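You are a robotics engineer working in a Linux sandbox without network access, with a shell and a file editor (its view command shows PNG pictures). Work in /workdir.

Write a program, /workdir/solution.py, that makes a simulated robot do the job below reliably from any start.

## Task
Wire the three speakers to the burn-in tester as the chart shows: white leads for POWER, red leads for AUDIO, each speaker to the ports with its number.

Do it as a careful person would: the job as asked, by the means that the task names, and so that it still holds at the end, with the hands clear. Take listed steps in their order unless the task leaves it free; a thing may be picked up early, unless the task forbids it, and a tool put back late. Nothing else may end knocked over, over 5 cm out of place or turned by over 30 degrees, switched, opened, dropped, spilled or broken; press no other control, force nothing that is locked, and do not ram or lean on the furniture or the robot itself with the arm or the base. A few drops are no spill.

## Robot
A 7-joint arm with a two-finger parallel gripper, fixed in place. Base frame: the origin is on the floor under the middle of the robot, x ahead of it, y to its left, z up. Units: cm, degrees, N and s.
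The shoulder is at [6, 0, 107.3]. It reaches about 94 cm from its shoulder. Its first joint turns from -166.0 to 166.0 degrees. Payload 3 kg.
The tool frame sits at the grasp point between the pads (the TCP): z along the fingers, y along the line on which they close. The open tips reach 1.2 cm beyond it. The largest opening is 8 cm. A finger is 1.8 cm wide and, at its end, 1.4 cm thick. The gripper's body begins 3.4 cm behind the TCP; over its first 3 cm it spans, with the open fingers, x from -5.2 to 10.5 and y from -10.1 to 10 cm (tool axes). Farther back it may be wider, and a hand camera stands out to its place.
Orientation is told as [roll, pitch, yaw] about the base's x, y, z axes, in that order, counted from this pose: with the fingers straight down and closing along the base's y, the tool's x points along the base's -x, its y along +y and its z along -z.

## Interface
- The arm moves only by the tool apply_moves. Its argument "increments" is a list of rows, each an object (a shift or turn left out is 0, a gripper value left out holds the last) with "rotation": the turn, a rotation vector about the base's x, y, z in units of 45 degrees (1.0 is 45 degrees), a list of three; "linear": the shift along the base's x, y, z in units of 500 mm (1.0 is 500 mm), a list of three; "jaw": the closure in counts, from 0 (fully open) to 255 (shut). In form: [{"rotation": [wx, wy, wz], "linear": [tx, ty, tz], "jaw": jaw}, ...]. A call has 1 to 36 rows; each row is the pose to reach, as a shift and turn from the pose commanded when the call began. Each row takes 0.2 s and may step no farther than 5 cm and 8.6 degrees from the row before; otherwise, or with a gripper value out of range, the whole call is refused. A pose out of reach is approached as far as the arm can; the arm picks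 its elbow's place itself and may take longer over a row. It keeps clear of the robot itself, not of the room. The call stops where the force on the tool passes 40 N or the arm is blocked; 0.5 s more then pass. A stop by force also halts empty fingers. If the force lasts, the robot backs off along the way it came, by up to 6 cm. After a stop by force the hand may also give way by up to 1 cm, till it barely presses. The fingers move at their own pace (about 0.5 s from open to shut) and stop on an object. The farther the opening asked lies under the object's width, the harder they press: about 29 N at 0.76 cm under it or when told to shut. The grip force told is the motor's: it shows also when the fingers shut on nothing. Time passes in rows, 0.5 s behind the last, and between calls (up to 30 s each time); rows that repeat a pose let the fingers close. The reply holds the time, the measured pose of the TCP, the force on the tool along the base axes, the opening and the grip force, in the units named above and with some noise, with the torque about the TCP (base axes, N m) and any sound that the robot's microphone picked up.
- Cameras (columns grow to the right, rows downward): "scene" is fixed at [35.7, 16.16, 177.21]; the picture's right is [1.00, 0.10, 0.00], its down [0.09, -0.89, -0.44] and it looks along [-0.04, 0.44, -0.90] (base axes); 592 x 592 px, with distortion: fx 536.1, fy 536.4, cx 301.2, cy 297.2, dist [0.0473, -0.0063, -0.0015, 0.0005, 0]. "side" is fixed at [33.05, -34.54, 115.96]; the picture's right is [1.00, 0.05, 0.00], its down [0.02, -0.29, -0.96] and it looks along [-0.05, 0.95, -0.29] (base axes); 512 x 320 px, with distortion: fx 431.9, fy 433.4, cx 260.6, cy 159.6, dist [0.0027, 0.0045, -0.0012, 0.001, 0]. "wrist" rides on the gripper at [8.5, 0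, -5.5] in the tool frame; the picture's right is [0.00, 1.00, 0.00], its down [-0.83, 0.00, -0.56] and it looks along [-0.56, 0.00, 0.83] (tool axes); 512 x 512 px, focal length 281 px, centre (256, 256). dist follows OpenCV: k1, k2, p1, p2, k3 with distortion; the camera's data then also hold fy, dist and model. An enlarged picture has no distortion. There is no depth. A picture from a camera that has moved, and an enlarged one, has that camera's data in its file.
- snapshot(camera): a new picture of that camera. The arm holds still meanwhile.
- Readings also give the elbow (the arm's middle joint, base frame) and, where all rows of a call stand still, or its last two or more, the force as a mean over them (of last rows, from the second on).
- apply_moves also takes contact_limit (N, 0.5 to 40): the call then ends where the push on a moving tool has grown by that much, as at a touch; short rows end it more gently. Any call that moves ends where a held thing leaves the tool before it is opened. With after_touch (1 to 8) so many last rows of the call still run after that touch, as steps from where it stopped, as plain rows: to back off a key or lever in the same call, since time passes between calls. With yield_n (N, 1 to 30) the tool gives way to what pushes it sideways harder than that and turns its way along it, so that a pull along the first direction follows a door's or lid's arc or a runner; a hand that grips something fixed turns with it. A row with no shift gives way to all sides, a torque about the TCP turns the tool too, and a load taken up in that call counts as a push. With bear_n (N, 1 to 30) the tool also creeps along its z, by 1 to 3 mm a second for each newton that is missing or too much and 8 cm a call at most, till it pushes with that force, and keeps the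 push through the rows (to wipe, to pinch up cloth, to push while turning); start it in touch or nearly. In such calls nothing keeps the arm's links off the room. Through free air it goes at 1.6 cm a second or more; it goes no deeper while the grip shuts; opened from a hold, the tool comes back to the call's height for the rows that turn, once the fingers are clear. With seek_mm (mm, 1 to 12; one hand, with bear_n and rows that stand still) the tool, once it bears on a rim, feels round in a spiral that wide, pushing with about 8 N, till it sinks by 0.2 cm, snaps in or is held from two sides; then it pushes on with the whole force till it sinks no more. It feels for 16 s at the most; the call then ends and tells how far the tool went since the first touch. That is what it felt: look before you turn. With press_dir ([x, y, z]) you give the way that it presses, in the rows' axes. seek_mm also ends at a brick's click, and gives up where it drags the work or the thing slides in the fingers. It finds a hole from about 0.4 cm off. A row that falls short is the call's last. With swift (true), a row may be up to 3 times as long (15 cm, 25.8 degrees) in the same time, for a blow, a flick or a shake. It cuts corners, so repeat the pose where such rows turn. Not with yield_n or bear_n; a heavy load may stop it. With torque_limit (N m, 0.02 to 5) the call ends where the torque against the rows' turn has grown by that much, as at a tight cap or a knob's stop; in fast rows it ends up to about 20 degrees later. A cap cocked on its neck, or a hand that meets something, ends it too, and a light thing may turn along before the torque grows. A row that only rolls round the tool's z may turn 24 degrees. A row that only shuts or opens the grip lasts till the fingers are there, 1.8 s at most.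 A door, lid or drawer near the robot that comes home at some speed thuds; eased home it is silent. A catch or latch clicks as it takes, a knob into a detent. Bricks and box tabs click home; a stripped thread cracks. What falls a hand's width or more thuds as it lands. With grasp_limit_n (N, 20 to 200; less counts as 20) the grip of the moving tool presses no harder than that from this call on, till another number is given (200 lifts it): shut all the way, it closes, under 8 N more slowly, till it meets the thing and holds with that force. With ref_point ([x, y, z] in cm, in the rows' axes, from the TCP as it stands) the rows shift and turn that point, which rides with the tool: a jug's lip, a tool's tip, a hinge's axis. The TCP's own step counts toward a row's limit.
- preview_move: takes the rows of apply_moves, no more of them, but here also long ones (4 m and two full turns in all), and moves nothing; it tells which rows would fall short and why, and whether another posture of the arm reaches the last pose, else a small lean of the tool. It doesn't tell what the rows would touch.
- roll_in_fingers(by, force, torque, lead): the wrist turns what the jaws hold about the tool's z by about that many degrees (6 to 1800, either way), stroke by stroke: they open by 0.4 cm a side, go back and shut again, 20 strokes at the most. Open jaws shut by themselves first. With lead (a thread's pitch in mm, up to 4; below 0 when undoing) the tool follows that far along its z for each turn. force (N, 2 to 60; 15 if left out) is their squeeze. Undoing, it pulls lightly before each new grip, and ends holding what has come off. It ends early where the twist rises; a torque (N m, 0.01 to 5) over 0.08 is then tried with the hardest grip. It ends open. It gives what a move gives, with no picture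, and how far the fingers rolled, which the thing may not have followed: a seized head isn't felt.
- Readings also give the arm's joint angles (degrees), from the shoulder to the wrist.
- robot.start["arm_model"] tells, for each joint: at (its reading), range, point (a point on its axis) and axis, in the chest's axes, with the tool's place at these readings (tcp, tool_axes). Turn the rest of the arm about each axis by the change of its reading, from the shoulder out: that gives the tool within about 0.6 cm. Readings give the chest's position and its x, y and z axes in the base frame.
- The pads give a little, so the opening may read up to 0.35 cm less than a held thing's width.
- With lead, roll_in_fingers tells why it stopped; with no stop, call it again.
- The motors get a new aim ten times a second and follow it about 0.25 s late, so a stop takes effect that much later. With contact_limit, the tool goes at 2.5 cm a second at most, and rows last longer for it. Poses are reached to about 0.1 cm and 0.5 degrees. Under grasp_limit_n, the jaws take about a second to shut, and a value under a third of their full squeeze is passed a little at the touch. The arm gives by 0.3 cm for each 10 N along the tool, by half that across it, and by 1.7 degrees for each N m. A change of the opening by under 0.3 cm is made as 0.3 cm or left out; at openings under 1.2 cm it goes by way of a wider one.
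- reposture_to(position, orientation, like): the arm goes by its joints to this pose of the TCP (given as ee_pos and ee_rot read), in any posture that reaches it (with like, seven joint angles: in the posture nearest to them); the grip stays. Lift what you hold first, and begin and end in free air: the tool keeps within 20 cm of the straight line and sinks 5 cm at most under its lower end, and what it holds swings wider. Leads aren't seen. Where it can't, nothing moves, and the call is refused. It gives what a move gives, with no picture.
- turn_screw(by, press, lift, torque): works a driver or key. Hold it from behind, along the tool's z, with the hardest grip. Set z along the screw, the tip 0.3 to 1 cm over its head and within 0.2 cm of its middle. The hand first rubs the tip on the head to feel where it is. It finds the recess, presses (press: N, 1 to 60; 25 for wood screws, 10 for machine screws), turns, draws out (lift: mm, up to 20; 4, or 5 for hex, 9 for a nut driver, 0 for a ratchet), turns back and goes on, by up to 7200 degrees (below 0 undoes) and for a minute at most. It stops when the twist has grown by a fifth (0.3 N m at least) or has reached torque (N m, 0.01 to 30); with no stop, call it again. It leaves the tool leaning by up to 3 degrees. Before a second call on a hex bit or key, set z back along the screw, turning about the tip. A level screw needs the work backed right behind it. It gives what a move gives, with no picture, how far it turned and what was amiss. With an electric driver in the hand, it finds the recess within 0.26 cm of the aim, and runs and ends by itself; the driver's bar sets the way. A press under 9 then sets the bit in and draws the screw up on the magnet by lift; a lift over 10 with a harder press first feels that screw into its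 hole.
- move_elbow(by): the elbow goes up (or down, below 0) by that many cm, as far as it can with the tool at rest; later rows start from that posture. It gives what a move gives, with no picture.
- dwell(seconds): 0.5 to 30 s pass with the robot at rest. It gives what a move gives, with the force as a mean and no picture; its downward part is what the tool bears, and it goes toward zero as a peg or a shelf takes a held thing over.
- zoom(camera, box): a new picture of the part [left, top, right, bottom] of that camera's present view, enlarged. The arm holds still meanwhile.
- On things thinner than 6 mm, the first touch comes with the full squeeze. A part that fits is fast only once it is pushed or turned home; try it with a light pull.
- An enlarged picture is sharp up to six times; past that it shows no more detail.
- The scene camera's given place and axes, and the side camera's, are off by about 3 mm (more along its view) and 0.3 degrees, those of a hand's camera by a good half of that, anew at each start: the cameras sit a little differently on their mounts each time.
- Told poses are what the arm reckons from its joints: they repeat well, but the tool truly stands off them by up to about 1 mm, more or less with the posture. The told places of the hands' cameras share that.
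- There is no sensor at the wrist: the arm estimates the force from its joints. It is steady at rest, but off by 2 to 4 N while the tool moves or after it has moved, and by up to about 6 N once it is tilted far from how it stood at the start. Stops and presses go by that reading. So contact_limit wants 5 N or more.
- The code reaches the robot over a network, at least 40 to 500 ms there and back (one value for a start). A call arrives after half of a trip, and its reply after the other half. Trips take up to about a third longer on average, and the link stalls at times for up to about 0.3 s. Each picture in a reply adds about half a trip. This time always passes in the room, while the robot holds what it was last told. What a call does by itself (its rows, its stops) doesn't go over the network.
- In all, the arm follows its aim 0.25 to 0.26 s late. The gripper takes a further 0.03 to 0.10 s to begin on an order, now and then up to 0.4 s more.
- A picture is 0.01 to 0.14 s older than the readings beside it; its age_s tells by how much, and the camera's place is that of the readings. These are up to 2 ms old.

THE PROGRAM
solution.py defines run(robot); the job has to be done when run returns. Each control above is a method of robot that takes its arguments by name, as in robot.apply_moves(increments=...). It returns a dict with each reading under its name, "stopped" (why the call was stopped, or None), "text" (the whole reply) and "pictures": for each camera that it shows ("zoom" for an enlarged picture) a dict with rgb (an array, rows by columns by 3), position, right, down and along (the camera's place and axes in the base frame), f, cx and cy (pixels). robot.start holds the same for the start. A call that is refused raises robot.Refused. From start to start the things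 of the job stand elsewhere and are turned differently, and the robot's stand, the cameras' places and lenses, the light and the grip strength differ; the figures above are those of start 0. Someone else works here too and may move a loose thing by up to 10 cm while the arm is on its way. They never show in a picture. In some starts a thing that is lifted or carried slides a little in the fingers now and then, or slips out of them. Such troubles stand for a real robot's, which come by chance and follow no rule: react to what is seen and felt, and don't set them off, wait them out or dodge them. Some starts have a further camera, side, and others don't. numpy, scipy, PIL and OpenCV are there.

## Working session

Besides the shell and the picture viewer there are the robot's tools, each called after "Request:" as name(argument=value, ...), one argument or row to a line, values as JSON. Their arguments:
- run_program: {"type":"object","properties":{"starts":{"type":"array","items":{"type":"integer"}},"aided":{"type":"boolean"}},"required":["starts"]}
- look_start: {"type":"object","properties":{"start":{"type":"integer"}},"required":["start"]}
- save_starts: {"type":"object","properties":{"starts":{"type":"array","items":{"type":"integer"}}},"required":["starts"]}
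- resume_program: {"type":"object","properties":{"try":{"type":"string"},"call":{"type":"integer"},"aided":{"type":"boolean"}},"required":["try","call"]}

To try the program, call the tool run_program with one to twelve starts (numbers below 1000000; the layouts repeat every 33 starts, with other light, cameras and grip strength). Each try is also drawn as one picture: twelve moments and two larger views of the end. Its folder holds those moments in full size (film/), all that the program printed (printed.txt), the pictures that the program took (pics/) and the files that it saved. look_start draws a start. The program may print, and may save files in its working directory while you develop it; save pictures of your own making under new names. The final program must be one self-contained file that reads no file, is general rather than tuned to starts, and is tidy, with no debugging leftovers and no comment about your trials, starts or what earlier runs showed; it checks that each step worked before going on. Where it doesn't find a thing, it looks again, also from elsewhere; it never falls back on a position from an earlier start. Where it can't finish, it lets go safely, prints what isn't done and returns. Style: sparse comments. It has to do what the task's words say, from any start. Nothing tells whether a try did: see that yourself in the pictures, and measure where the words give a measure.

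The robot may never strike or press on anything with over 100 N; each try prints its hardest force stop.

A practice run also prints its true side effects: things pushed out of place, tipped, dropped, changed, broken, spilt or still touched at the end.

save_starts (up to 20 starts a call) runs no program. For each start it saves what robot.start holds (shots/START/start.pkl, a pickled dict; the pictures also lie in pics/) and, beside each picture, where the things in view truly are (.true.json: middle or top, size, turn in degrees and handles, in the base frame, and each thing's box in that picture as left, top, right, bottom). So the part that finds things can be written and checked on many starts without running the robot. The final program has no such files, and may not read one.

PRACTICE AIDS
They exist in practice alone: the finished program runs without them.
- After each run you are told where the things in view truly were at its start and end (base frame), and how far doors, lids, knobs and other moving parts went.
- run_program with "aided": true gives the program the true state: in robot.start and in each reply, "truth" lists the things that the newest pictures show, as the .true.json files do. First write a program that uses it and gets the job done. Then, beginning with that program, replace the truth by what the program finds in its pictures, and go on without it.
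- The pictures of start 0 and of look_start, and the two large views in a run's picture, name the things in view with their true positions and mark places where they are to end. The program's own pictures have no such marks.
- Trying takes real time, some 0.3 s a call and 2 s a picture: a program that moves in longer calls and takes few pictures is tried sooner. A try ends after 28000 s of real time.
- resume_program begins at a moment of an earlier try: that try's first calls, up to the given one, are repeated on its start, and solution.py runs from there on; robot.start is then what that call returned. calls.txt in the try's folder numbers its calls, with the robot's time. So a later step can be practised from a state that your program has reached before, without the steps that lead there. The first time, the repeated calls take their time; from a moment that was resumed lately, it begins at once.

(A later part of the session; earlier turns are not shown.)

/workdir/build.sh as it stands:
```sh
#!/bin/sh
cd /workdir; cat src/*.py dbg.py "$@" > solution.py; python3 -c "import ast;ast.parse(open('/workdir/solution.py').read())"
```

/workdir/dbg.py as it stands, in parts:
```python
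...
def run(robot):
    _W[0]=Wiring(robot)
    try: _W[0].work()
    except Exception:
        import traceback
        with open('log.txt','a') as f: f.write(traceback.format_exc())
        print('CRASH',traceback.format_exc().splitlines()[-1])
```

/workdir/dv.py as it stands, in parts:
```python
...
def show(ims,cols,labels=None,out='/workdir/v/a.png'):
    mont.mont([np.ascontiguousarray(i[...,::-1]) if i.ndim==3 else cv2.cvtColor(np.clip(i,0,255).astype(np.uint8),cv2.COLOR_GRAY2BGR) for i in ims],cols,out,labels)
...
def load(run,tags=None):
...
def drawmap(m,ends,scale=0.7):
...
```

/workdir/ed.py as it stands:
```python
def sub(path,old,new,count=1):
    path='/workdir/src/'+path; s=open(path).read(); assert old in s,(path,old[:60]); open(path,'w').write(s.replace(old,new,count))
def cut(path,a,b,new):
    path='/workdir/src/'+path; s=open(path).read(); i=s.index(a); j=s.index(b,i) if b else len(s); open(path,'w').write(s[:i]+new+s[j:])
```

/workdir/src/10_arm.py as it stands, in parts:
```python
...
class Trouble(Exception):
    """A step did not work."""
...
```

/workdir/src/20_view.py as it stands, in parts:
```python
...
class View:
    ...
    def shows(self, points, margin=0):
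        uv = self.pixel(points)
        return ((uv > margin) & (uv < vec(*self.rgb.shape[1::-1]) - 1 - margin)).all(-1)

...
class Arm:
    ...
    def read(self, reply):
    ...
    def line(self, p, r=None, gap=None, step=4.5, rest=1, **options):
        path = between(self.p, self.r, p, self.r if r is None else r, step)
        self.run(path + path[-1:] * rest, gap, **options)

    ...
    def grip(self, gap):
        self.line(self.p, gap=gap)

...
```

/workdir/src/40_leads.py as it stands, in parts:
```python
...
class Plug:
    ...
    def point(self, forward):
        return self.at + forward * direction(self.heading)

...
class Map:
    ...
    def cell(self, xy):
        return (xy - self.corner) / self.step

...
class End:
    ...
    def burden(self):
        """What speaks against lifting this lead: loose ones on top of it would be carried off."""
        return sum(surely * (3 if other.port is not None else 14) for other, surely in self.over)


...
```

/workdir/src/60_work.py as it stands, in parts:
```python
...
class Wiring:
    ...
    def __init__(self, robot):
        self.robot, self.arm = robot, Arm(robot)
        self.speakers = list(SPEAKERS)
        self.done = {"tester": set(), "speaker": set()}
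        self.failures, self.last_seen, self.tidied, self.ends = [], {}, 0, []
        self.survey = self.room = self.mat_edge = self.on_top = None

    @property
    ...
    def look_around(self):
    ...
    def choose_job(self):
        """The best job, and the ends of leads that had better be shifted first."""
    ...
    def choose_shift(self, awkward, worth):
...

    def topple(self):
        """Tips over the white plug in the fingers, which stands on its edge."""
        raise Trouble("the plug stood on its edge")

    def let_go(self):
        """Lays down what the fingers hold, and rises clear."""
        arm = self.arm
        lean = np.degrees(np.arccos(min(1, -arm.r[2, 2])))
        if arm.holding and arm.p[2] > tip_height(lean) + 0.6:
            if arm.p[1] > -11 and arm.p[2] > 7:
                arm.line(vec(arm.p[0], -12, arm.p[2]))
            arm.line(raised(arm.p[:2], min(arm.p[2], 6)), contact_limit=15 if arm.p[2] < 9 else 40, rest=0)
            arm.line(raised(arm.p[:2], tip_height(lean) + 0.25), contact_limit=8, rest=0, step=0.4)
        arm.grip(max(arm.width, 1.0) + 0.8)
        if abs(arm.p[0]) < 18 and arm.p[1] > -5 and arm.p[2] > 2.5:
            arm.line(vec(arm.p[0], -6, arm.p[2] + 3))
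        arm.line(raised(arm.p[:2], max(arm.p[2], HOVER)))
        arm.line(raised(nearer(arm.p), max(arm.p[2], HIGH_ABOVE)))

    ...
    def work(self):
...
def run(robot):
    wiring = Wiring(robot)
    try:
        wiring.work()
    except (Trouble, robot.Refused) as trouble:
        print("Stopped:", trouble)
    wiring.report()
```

```bash
cd /workdir; cat lg.sh; cat e10.py; cat sv2.py; ls runs | tail -20; nproc; free -g
```

```text
#!/bin/sh
awk '/ job /{if(!J)next} / (held|close|hole|hang|inhand) /{next} / survey /{if(!S){printf "[S%d]\n",s++; next}} / push /{next} {print}' J=$J S=$S runs/$1/log.txt | sed 's/np.float64//g; s/array//g; s/\(\.[0-9]\)[0-9]*/\1/g; s/  */ /g; s/\[ /[/g; s/ \]/]/g; s/, .gap[^}]*}//; s/stopped in row.*//; s/^\([0-9]*\) t[0-9]* /\1 /' | tr -d "'(){:," | cut -c1-${2:-170} | awk '/^\[S/{printf "\n%s ",$0; next} {printf "%s; ",$0}'; echo
from dv import *
import dv
class FR: Refused=Exception
def state(run,e):
    k=int(run.split('start')[1]); r=FR(); r.start=pickle.load(open('shots/%d/start.pkl'%(k%33),'rb')); w=Wiring(r); w.arm.origin,w.arm.axes=e['origin'],e['axes']; w.arm.q=e['q']; w.arm.kin.shoulder=e['shoulder']
    w.done=e['done']; w.mat_edge=e['mat_edge']; views=list(e['a'][2]); w.travel=lambda s:None; it=iter(views); w.arm.zoom=lambda *a:next(it)
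    return w
def plan(run,e):
    w=state(run,e); t=time.time(); ends=w.look_around(); t1=time.time(); job,aw=w.choose_job(w.heads(ends)); t2=time.time()
    s=w.choose_shift(ends,aw,10 if job else 90) if aw else None
    im=drawmap(w.survey,ends,1.0); m=w.survey; c=lambda p:(int(m.cell(p[:2])[0]),int(im.shape[0]-m.cell(p[:2])[1]))
    if s:
        cv2.polylines(im,[np.array([c(p) for p,_ in s.stops])],False,(255,0,255),2); cv2.circle(im,c(s.hold.at),10,(0,0,0),3)
        cv2.arrowedLine(im,c(s.outcome.point(-3)),c(s.outcome.point(2)),(0,0,0),3)
    elif job: cv2.circle(im,c(job.end.plug.at),22,(0,255,0),3)
    print(run,e['n'],job and (job.end.plug.at.round(),job.index),len(aw),s and ('%.1f'%s.cost,s.hold.link,s.hold.flip,s.hold.lean,'%.1f'%s.hold.cost),'%.1f %.1f %.1f'%(t1-t,t2-t1,time.time()-t2))
    return cv2.resize(im,None,fx=.4,fy=.4,interpolation=cv2.INTER_AREA)
if __name__=='__main__':
    ims=[];lab=[]
    for a in sys.argv[1:]:
        run,idx=a.split(':'); L=load(run,['survey'])
        for i in eval('[%s]'%idx): ims.append(plan(run,L[i])); lab.append(run[9:]+':%d'%i)
    show(ims,3,lab)
from dv import *
ims=[];lab=[]
for a in sys.argv[1:]:
    run,idx=a.split(':'); L=load(run,['survey'])
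    for i in eval('[%s]'%idx):
        ims.append(drawmap(Map(L[i]['a'][2],(-42,50),(-29,10),0.08,L[i]['mat_edge']),L[i]['a'][1],0.42)); lab.append(run[9:]+':%d'%i)
show(ims,3,lab)
014_start27
014_start3
014_start6
014_start7
015_start0
015_start10
015_start14
015_start20
015_start21
015_start31
015_start6
015_start7
016_start11
016_start19
016_start20
016_start21
016_start22
016_start31
016_start5
016_start7
2
               total        used        free      shared  buff/cache   available
Mem:               3           0           3           0           0           3
Swap:              0           0           0
```

View /workdir/start0/pics/000_scene.png

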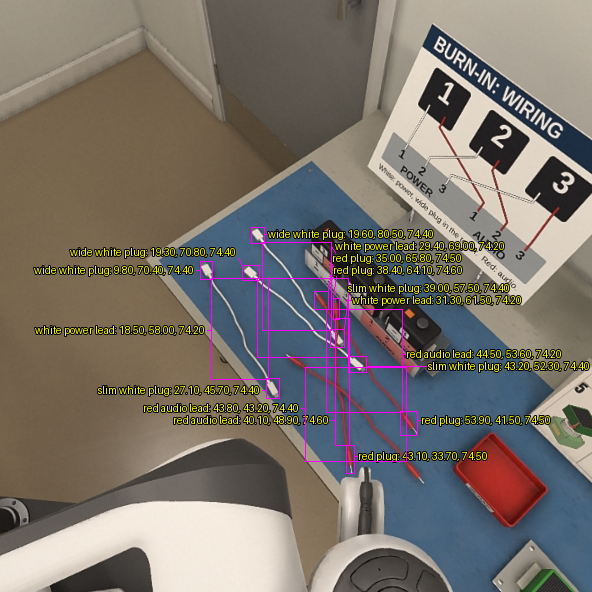

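```bash
cd /workdir; cat dv.py; cat > /tmp/p.py <<'E'
from ed import *
cut('60_work.py','    def topple(self):','    def let_go','''    def topple(self):
        """Pushes over the white plug between the fingers, which stands on its edge."""
        arm = self.arm
        p, r = arm.p, arm.r
        self.topple_way *= -1
        arm.grip(2.8)
        arm.line(p + 0.9 * Z, r)
        arm.line(p + 0.9 * Z + 2.1 * self.topple_way * r[:, 1], r, step=0.4)
        raise Trouble("the plug stood on its edge")

''')
sub('60_work.py','self.survey = self.room = self.mat_edge = self.on_top = None','self.survey = self.room = self.mat_edge = self.on_top = None\n        self.topple_way = 1')
sub('60_work.py','''        print("Stopped:", trouble)
''','''        print("Stopped:", trouble)
        if wiring.arm.holding:
            wiring.let_go()
''')
s=open('dbg.py').read()
s=s.replace('''    try: _W[0].work()
''','''    try:
        _W[0].work(); print('DONE',sum(map(len,_W[0].done.values())))
''')
open('dbg.py','w').write(s)
E
python3 /tmp/p.py 2>&1 || PYTHONPATH=. python3 /tmp/p.py
cat > e10.py <<'E'
from dv import *
import dv
class FR: Refused=Exception
def state(run,e):
    k=int(run.split('start')[1]); r=FR(); r.start=pickle.load(open('shots/%d/start.pkl'%(k%33),'rb')); w=Wiring(r); w.arm.origin,w.arm.axes=e['origin'],e['axes']; w.arm.q=e['q']; w.arm.kin.shoulder=e['shoulder']
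    w.done=e['done']; w.mat_edge=e['mat_edge']; views=list(e['a'][2]); w.travel=lambda s:None; it=iter(views)
    def zoom(p,t):
        if t<6: return next(it)
        return [v for v in views if v.shows(p)][-1] if any(v.shows(p) for v in views) else views[-1]
    w.arm.zoom=zoom
    return w
def plan(run,e):
    w=state(run,e); t=time.time(); w.look_around(); ends=w.ends; t1=time.time(); job,aw=w.choose_job(); t2=time.time()
    s=w.choose_shift(aw,10+job.end.burden() if job else 90) if aw else None
    im=drawmap(w.survey,ends,1.0); m=w.survey; c=lambda p:(int(m.cell(p[:2])[0]),int(im.shape[0]-m.cell(p[:2])[1]))
    if s:
        cv2.polylines(im,[np.array([c(p) for p,_ in s.stops])],False,(255,0,255),2); cv2.circle(im,c(s.hold.at),10,(0,0,0),3)
        cv2.arrowedLine(im,c(s.outcome.point(-3)),c(s.outcome.point(2)),(0,0,0),3)
    elif job: cv2.circle(im,c(job.end.plug.at),22,(0,255,0),3)
    print(run,e['n'],job and (job.end.plug.at.round(),job.index),len(aw),s and ('%.1f'%s.cost,s.hold.link,s.hold.flip,s.hold.lean,'%.1f'%s.hold.cost),'%.1f %.1f %.1f'%(t1-t,t2-t1,time.time()-t2))
    return cv2.resize(im,None,fx=.4,fy=.4,interpolation=cv2.INTER_AREA)
if __name__=='__main__':
    ims=[];lab=[]
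    for a in sys.argv[1:]:
        run,idx=a.split(':'); L=load(run,['survey'])
        for i in eval('[%s]'%idx): ims.append(plan(run,L[i])); lab.append(run[9:]+':%d'%i)
    show(ims,3,lab)
E
./build.sh; python3 e10.py 016_start7:0,1,2,3 016_start22:0,3,5,7 016_start20:0,1,8,14
```

```text
import pickle,glob,sys,json,os,time,mont
for _f in sorted(glob.glob('/workdir/src/*.py')): exec(compile(open(_f).read(),_f,'exec'))
np.set_printoptions(precision=2,suppress=True,linewidth=200)
def asview(d):
    v=View.__new__(View); v.__dict__.update(d); return v
def loadlog(run):
    o,M,log=pickle.load(open(run+'/log.pkl','rb'))
    return o,M,[(l[0],asview(l[1]))+l[2:] if isinstance(l[1],dict) and 'rgb' in l[1] else l for l in log]
def show(ims,cols,labels=None,out='/workdir/v/a.png'):
    mont.mont([np.ascontiguousarray(i[...,::-1]) if i.ndim==3 else cv2.cvtColor(np.clip(i,0,255).astype(np.uint8),cv2.COLOR_GRAY2BGR) for i in ims],cols,out,labels)
def _rv(x):
    if isinstance(x,dict) and x.get('_view'):
        d=dict(x); d['rgb']=cv2.imdecode(d['rgb'],1); return asview(d)
    if isinstance(x,list): return [_rv(v) for v in x]
    return x
def load(run,tags=None):
    if not run.startswith('runs'): run='runs/'+run
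    out=[]
    with open('/workdir/'+run+'/log.pkl','rb') as f:
        while True:
            try: e=pickle.load(f)
            except EOFError: break
            if tags is None or e['tag'] in tags: e['a']=_rv(e['a']); out.append(e)
    return out
def asplug(d): return d and Plug(d['kind'],d['at'],d['heading'],d['score'])
def surveys(run):
    for e in load(run,['survey']):
        yield e, Map(e['a'][2],(-42,50),(-29,10),0.08,e['mat_edge'])
def drawmap(m,ends,scale=0.7):
    im=np.clip(m.rgb,0,255).astype(np.uint8).copy()
    for d in ends:
        d=d if isinstance(d,dict) else dict(vars(d),plug=d.plug and vars(d.plug))
        col=(0,255,0) if d['margin']>4 else (255,255,0)
        cv2.polylines(im,[(m.cell(np.array(d.get('line',d.get('cable'))))).astype(np.int32)],False,col,1)
        if d['plug']:
            p=asplug(d['plug']); c=m.cell(p.at).astype(int); t=m.cell(p.point(2.5)).astype(int)
            cv2.line(im,tuple(map(int,c)),tuple(map(int,t)),(0,0,0),2)
    im=im[::-1].copy()
    for d in ends:
        d=d if isinstance(d,dict) else dict(vars(d),plug=d.plug and vars(d.plug))
        if d['plug']:
            c=m.cell(d['plug']['at']).astype(int); cv2.putText(im,'%s%s:%.0f'%(d['plug']['kind'][0],'' if d['port'] is None else d['port'],d['margin']),(int(c[0])+10,int(im.shape[0]-c[1])-10),0,0.6,(255,255,0),2)
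    return cv2.resize(im,None,fx=scale,fy=scale,interpolation=cv2.INTER_AREA)
016_start7 1 (array([ -4., -15.]), 5) 0 None 1.5 0.6 0.0
016_start7 32 (array([-33.,  -8.]), 0) 1 None 1.4 0.4 0.9
016_start7 42 (array([-16., -19.]), 0) 0 None 1.4 0.4 0.0
016_start7 65 (array([  3., -21.]), 4) 2 ('4.2', 0, 0, 0, '-0.2') 1.3 0.3 1.6
016_start22 1 (array([-32.,  -6.]), 0) 0 None 1.4 0.5 0.0
016_start22 66 (array([-30., -22.]), 2) 2 ('9.5', 4, 0, 30, '7.2') 1.3 0.3 1.3
016_start22 114 None 4 ('3.4', 0, 0, 0, '-0.4') 1.5 0.1 2.3
016_start22 146 None 2 ('20.8', 7, 180, 30, '8.1') 1.4 0.0 1.3
016_start20 1 (array([ -0., -16.]), 5) 0 None 1.4 0.5 0.0
016_start20 30 (array([ 10., -21.]), 4) 1 ('6.3', 0, 180, 15, '1.1') 1.5 0.3 1.0
016_start20 159 (array([-19., -23.]), 2) 0 None 1.3 0.4 0.0
016_start20 294 None 1 ('3.9', 0, 180, 0, '-0.4') 0.9 0.0 0.8
```

Request:
run_program(
  starts=[7,20,11,22,18,9,15,2],
)

```text
start 7: the program ran to its end; ended at 577 s after 468 calls; force stops 0; side effects: none; picture: runs/017_start7/film.png
truly, at the start (base frame, cm): white power lead middle [64.8, 28.3, 74.5]; wide white plug middle [56.3, 39.4, 74.4], turned 56.0 degrees; slim white plug middle [65.5, 14.1, 74.4], turned 170.0 degrees; red audio lead middle [53.4, 5.7, 74.2]; red plug middle [53.2, 21.1, 74.5], turned 1.0 degrees; red plug middle [53.5, -9.7, 74.5], turned -179.0 degrees; white power lead middle [68.8, 41.5, 74.4]; wide white plug middle [66.5, 56.4, 74.4], turned 8.0 degrees; slim white plug middle [70.5, 26.6, 74.4], turned -177.0 degrees; red audio lead middle [59.5, 13.2, 74.2]; red plug middle [59.1, 28.6, 74.5], turned 1.0 degrees; red plug middle [59.7, -2.2, 74.5], turned -179.0 degrees; white power lead middle [68.9, 43.3, 74.2]; wide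 white plug middle [72.2, 58.1, 74.4], turned -11.0 degrees; slim white plug middle [65.6, 28.6, 74.4], turned 171.0 degrees; red audio lead middle [62.0, 1.7, 74.2]
truly, at the end (base frame, cm): white power lead middle [65.2, 28.2, 79.1]; wide white plug middle [73.0, 32.5, 76.9], turned -88.0 degrees; slim white plug middle [72.9, 25.9, 83.8], turned -90.0 degrees; red audio lead middle [67.2, 29.0, 79.0]; red plug middle [73.4, 20.1, 77.0], turned -90.0 degrees; red plug middle [73.3, 33.3, 83.8], turned -90.0 degrees; white power lead middle [65.0, 37.1, 79.3]; wide white plug middle [73.1, 37.1, 77.0], turned -89.0 degrees; slim white plug middle [73.0, 37.1, 83.8], turned -90.0 degrees; red audio lead middle [64.8, 10.6, 79.7]; red plug middle [73.3, 10.9, 77.0], turned -90.0 degrees; red plug middle [73.3, 10.9, 83.8], turned -90.0 degrees; white power lead middle [67.4, 19.2, 78.5]; wide white plug middle [73.1, 27.9, 77.0], turned -88.0 degrees; slim white plug middle [73.0, 14.7, 83.8], turned -89.0 degrees; red audio lead middle [65.6, 20.6, 79.3]
DONE 12

start 20: the program ran to its end; ended at 645 s after 519 calls; force stops 1, the hardest at 40 N; side effects: none; picture: runs/017_start20/film.png
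truly, at the start (base frame, cm): white power lead middle [5.6, 51.6, 74.2]; wide white plug middle [-5.2, 62.2, 74.4], turned 45.0 degrees; slim white plug middle [16.3, 41.0, 74.4], turned -135.0 degrees; red audio lead middle [37.6, 28.8, 74.2]; red plug middle [24.5, 36.9, 74.5], turned 58.0 degrees; red plug middle [50.7, 20.6, 74.5], turned -122.0 degrees; white power lead middle [22.8, 60.7, 74.4]; wide white plug middle [13.8, 72.9, 74.7], turned 38.0 degrees; slim white plug middle [31.6, 48.6, 74.4], turned -144.0 degrees; red audio lead middle [35.1, 53.4, 74.4]; red plug middle [25.0, 65.1, 74.5], turned 41.0 degrees; red plug middle [46.3, 42.9, 74.5], turned -132.0 degrees; white power lead middle [17.4, 67.3, 74.2]; wide white plug middle [9.9, 80.5, 74.4], turned 30.0 degrees; slim white plug middle [24.9, 54.3, 74.4], turned -148.0 degrees; red audio lead middle [34.6, 41.4, 74.2]
truly, at the end (base frame, cm): white power lead middle [16.3, 61.5, 79.5]; wide white plug middle [22.0, 67.3, 77.0], turned -44.0 degrees; slim white plug middle [21.8, 67.3, 83.9], turned -45.0 degrees; red audio lead middle [28.2, 50.2, 79.7]; red plug middle [37.4, 52.2, 77.0], turned -45.0 degrees; red plug middle [32.6, 56.8, 83.8], turned -45.0 degrees; white power lead middle [22.4, 56.2, 78.4]; wide white plug middle [25.2, 64.0, 77.0], turned -43.0 degrees; slim white plug middle [29.8, 59.3, 83.8], turned -45.0 degrees; red audio lead middle [23.9, 55.0, 79.6]; red plug middle [34.1, 55.5, 77.0], turned -45.0 degrees; red plug middle [24.8, 64.8, 83.8], turned -45.0 degrees; white power lead middle [30.0, 50.5, 79.0]; wide white plug middle [28.5, 60.8, 77.0], turned -44.0 degrees; slim white plug middle [37.7, 51.4, 83.8], turned -45.0 degrees; red audio lead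 middle [34.9, 42.7, 79.7]
DONE 12

start 11: the program ran to its end; ended at 632 s after 465 calls; force stops 0; side effects: none; picture: runs/017_start11/film.png
truly, at the start (base frame, cm): white power lead middle [37.2, 45.0, 74.2]; wide white plug middle [38.4, 60.1, 74.4], turned -5.0 degrees; slim white plug middle [35.9, 30.0, 74.4], turned 175.0 degrees; red audio lead middle [51.3, 18.0, 74.2]; red plug middle [51.6, 33.4, 74.5], turned -1.0 degrees; red plug middle [50.9, 2.6, 74.5], turned 179.0 degrees; white power lead middle [42.3, 44.2, 74.2]; wide white plug middle [42.1, 59.3, 74.4], turned 1.0 degrees; slim white plug middle [42.4, 29.2, 74.4], turned -179.0 degrees; red audio lead middle [43.6, 6.2, 74.2]; red plug middle [43.4, 21.6, 74.5], turned 1.0 degrees; red plug middle [43.9, -9.2, 74.5], turned -179.0 degrees; white power lead middle [54.6, 29.5, 74.2]; wide white plug middle [56.4, 44.6, 74.4], turned -6.0 degrees; slim white plug middle [52.9, 14.6, 74.4], turned 173.0 degrees; red audio lead middle [55.6, 15.3, 74.2]
truly, at the end (base frame, cm): white power lead middle [52.1, 19.3, 78.8]; wide white plug middle [58.1, 27.9, 77.0], turned -89.0 degrees; slim white plug middle [58.0, 14.7, 83.8], turned -89.0 degrees; red audio lead middle [51.1, 27.9, 78.6]; red plug middle [58.3, 33.3, 83.8], turned -90.0 degrees; red plug middle [58.3, 20.1, 77.0], turned -90.0 degrees; white power lead middle [50.3, 27.7, 79.6]; wide white plug middle [58.0, 32.4, 77.0], turned -86.0 degrees; slim white plug middle [58.0, 26.0, 83.8], turned -91.0 degrees; red audio lead middle [50.4, 20.6, 79.8]; red plug middle [58.2, 15.5, 77.0], turned -90.0 degrees; red plug middle [58.3, 22.1, 83.8], turned -90.0 degrees; white power lead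 middle [50.0, 37.2, 79.0]; wide white plug middle [58.1, 37.1, 77.0], turned -89.0 degrees; slim white plug middle [58.0, 37.1, 83.8], turned -90.0 degrees; red audio lead middle [49.8, 10.5, 79.5]
DONE 12

start 22: the program ran to its end; ended at 1607 s after 983 calls; force stops 0; side effects: none; picture: runs/017_start22/film.png
truly, at the start (base frame, cm): white power lead middle [24.1, 56.5, 74.2]; wide white plug middle [13.9, 67.6, 74.4], turned 42.0 degrees; slim white plug middle [34.2, 45.4, 74.4], turned -138.0 degrees; red audio lead middle [62.0, 33.7, 74.5]; red plug middle [60.0, 48.9, 74.5], turned -179.0 degrees; red plug middle [67.1, 19.3, 74.5], turned 28.0 degrees; white power lead middle [29.0, 66.8, 74.4]; wide white plug middle [23.2, 80.7, 74.4], turned 24.0 degrees; slim white plug middle [35.1, 53.1, 74.4], turned -152.0 degrees; red audio lead middle [50.7, 38.2, 74.3]; red plug middle [41.3, 50.4, 74.5], turned 35.0 degrees; red plug middle [60.5, 26.3, 74.5], turned -140.0 degrees; white power lead middle [28.9, 67.5, 74.2]; wide white plug middle [18.3, 78.2, 74.4], turned 35.0 degrees; slim white plug middle [39.3, 56.8, 74.4], turned -148.0 degrees; red audio lead middle [54.1, 53.2, 74.7]
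truly, at the end (base frame, cm): white power lead middle [30.6, 61.9, 76.0]; wide white plug middle [42.7, 67.6, 77.0], turned -49.0 degrees; slim white plug middle [19.6, 67.4, 74.6], turned 22.0 degrees; red audio lead middle [40.9, 60.1, 78.7]; red plug middle [42.4, 68.3, 83.8], turned -45.0 degrees; red plug middle [51.7, 58.9, 77.0], turned -45.0 degrees; white power lead middle [33.7, 65.5, 78.5]; wide white plug middle [39.6, 70.7, 76.9], turned -42.0 degrees; slim white plug middle [39.4, 70.8, 83.7], turned -48.0 degrees; red audio lead middle [46.1, 54.5, 79.9]; red plug middle [55.0, 55.7, 77.0], turned -45.0 degrees; red plug middle [50.3, 60.4, 83.8], turned -45.0 degrees; white power lead middle [44.8, 55.8, 79.7]; wide white plug middle [46.1, 64.4, 77.0], turned -46.0 degrees; slim white plug middle [55.3, 54.9, 83.8], turned -46.0 degrees; red audio lead middle [52.5, 47.0, 78.8]
DONE 11

start 18: the program ran to its end; ended at 2445 s after 857 calls; force stops 1, the hardest at 40 N; side effects: none; picture: runs/017_start18/film.png
truly, at the start (base frame, cm): white power lead middle [18.0, 41.6, 74.2]; wide white plug middle [2.9, 42.8, 74.4], turned 86.0 degrees; slim white plug middle [33.0, 40.5, 74.4], turned -94.0 degrees; red audio lead middle [57.8, 41.8, 74.2]; red plug middle [42.4, 42.1, 74.5], turned 89.0 degrees; red plug middle [73.2, 41.4, 74.5], turned -91.0 degrees; white power lead middle [15.9, 47.3, 74.2]; wide white plug middle [0.7, 47.0, 74.4], turned 91.0 degrees; slim white plug middle [30.9, 47.6, 74.4], turned -89.0 degrees; red audio lead middle [42.9, 54.2, 74.2]; red plug middle [27.6, 52.6, 74.5], turned 96.0 degrees; red plug middle [58.2, 55.7, 74.5], turned -84.0 degrees; white power lead middle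 [21.1, 56.2, 74.2]; wide white plug middle [6.2, 53.1, 74.4], turned 102.0 degrees; slim white plug middle [35.8, 59.3, 74.4], turned -78.0 degrees; red audio lead middle [43.1, 62.1, 74.2]
truly, at the end (base frame, cm): white power lead middle [22.0, 50.9, 74.9]; wide white plug middle [27.5, 63.1, 76.9], turned 1.0 degrees; slim white plug middle [9.3, 45.3, 74.4], turned 92.0 degrees; red audio lead middle [33.5, 46.6, 74.6]; red plug middle [18.7, 48.1, 74.6], turned 102.0 degrees; red plug middle [48.0, 43.8, 74.6], turned -120.0 degrees; white power lead middle [16.4, 52.5, 74.9]; wide white plug middle [22.9, 63.1, 76.9], turned 0.0 degrees; slim white plug middle [2.9, 50.9, 74.4], turned 77.0 degrees; red audio lead middle [33.8, 55.4, 76.0]; red plug middle [42.9, 49.8, 74.5], turned -165.0 degrees; red plug middle [33.4, 54.5, 74.7], turned -94.0 degrees; white power lead middle [27.2, 50.3, 74.7]; wide white plug middle [32.1, 63.1, 76.9], turned 0.0 degrees; slim white plug middle [15.5, 42.3, 74.4], turned 107.0 degrees; red audio lead middle [43.1, 62.1, 74.2]
DONE 3

start 9: the program ran to its end; ended at 682 s after 538 calls; force stops 2, the hardest at 40 N; side effects: none; picture: runs/017_start9/film.png
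truly, at the start (base frame, cm): white power lead middle [8.9, 58.6, 74.2]; wide white plug middle [-0.9, 70.1, 74.4], turned 40.0 degrees; slim white plug middle [18.5, 47.1, 74.4], turned -140.0 degrees; red audio lead middle [42.8, 35.1, 74.3]; red plug middle [29.2, 42.2, 74.5], turned 64.0 degrees; red plug middle [55.9, 26.9, 74.5], turned -124.0 degrees; white power lead middle [6.7, 66.4, 74.2]; wide white plug middle [-3.3, 77.8, 74.4], turned 41.0 degrees; slim white plug middle [16.6, 55.1, 74.4], turned -139.0 degrees; red audio lead middle [38.0, 55.4, 74.2]; red plug middle [27.1, 66.4, 74.5], turned 45.0 degrees; red plug middle [48.8, 44.4, 74.5], turned -135.0 degrees; white power lead middle [20.7, 70.0, 74.2]; wide white plug middle [11.9, 82.3, 74.4], turned 35.0 degrees; slim white plug middle [29.4, 57.7, 74.4], turned -145.0 degrees; red audio lead middle [37.2, 40.5, 74.8]
truly, at the end (base frame, cm): white power lead middle [22.6, 62.5, 79.6]; wide white plug middle [25.2, 71.0, 77.0], turned -42.0 degrees; slim white plug middle [29.6, 66.5, 83.8], turned -51.0 degrees; red audio lead middle [23.5, 63.8, 78.4]; red plug middle [24.8, 71.9, 83.8], turned -46.0 degrees; red plug middle [34.1, 62.5, 77.0], turned -45.0 degrees; white power lead middle [30.1, 57.5, 78.7]; wide white plug middle [28.4, 67.8, 77.0], turned -44.0 degrees; slim white plug middle [37.7, 58.5, 83.8], turned -44.0 degrees; red audio lead middle [28.1, 58.0, 79.6]; red plug middle [32.7, 64.0, 83.8], turned -45.0 degrees; red plug middle [37.3, 59.2, 77.0], turned 134.0 degrees; white power lead middle [16.2, 68.9, 78.7]; wide white plug middle [22.0, 74.4, 76.9], turned -43.0 degrees; slim white plug middle [21.8, 74.3, 83.8], turned -45.0 degrees; red audio lead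 middle [34.7, 50.0, 79.8]
DONE 12

start 15: the program ran to its end; ended at 3 s after 5 calls; force stops 0; side effects: none; picture: runs/017_start15/film.png
truly, at the start (base frame, cm): white power lead middle [2.0, 57.7, 74.2]; wide white plug middle [-9.7, 67.3, 74.4], turned 51.0 degrees; slim white plug middle [13.6, 48.1, 74.4], turned -129.0 degrees; red audio lead middle [30.8, 47.3, 74.2]; red plug middle [19.9, 58.2, 74.5], turned 45.0 degrees; red plug middle [41.6, 36.4, 74.5], turned -135.0 degrees; white power lead middle [6.5, 60.0, 74.2]; wide white plug middle [-3.9, 71.0, 74.4], turned 44.0 degrees; slim white plug middle [16.9, 49.1, 74.4], turned -136.0 degrees; red audio lead middle [34.8, 31.2, 74.2]; red plug middle [25.3, 43.3, 74.5], turned 38.0 degrees; red plug middle [44.3, 19.1, 74.5], turned -142.0 degrees; white power lead middle [10.4, 65.8, 74.2]; wide white plug middle [1.0, 77.6, 74.4], turned 38.0 degrees; slim white plug middle [19.7, 54.0, 74.4], turned -142.0 degrees; red audio lead middle [38.3, 51.3, 74.2]
truly, at the end (base frame, cm): white power lead middle [2.0, 57.7, 74.2]; wide white plug middle [-9.7, 67.3, 74.4], turned 51.0 degrees; slim white plug middle [13.6, 48.1, 74.4], turned -129.0 degrees; red audio lead middle [30.8, 47.3, 74.2]; red plug middle [19.9, 58.2, 74.5], turned 45.0 degrees; red plug middle [41.6, 36.4, 74.5], turned -135.0 degrees; white power lead middle [6.5, 60.0, 74.2]; wide white plug middle [-3.9, 71.0, 74.4], turned 44.0 degrees; slim white plug middle [16.9, 49.1, 74.4], turned -136.0 degrees; red audio lead middle [34.8, 31.2, 74.2]; red plug middle [25.3, 43.3, 74.5], turned 38.0 degrees; red plug middle [44.3, 19.1, 74.5], turned -142.0 degrees; white power lead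 middle [10.4, 65.8, 74.2]; wide white plug middle [1.0, 77.6, 74.4], turned 38.0 degrees; slim white plug middle [19.7, 54.0, 74.4], turned -142.0 degrees; red audio lead middle [38.3, 51.3, 74.2]
CRASH <run_path>.Trouble: the arm did not get where it was sent

start 2: the program ran to its end; ended at 629 s after 476 calls; force stops 0; side effects: none; picture: runs/017_start2/film.png
truly, at the start (base frame, cm): white power lead middle [12.7, 54.7, 74.2]; wide white plug middle [2.4, 65.8, 74.4], turned 43.0 degrees; slim white plug middle [22.9, 43.7, 74.4], turned -137.0 degrees; red audio lead middle [48.8, 31.7, 74.9]; red plug middle [45.2, 46.0, 74.6], turned -4.0 degrees; red plug middle [58.9, 20.8, 74.5], turned -125.0 degrees; white power lead middle [14.0, 59.4, 74.2]; wide white plug middle [3.9, 70.6, 74.4], turned 42.0 degrees; slim white plug middle [24.0, 48.2, 74.4], turned -138.0 degrees; red audio lead middle [38.0, 31.7, 74.3]; red plug middle [29.1, 44.2, 74.5], turned 34.0 degrees; red plug middle [47.0, 19.2, 74.5], turned -145.0 degrees; white power lead middle [26.6, 64.3, 74.2]; wide white plug middle [15.4, 74.5, 74.4], turned 48.0 degrees; slim white plug middle [37.7, 54.2, 74.4], turned -132.0 degrees; red audio lead middle [35.2, 46.4, 74.3]
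truly, at the end (base frame, cm): white power lead middle [36.8, 50.4, 79.0]; wide white plug middle [35.5, 60.8, 77.0], turned -43.0 degrees; slim white plug middle [44.8, 51.4, 83.8], turned -45.0 degrees; red audio lead middle [30.9, 54.8, 79.7]; red plug middle [41.2, 55.5, 77.0], turned -46.0 degrees; red plug middle [31.8, 64.8, 83.8], turned -45.0 degrees; white power lead middle [23.2, 61.5, 79.4]; wide white plug middle [29.0, 67.3, 77.0], turned -44.0 degrees; slim white plug middle [28.8, 67.2, 83.8], turned -45.0 degrees; red audio lead middle [41.8, 43.0, 79.8]; red plug middle [47.7, 49.0, 77.0], turned -45.0 degrees; red plug middle [47.6, 48.9, 83.8], turned -45.0 degrees; white power lead middle [29.6, 55.9, 78.4]; wide white plug middle [32.3, 64.0, 76.9], turned -43.0 degrees; slim white plug middle [36.8, 59.4, 83.8], turned -46.0 degrees; red audio lead middle [35.4, 49.7, 79.8]
DONE 12
```

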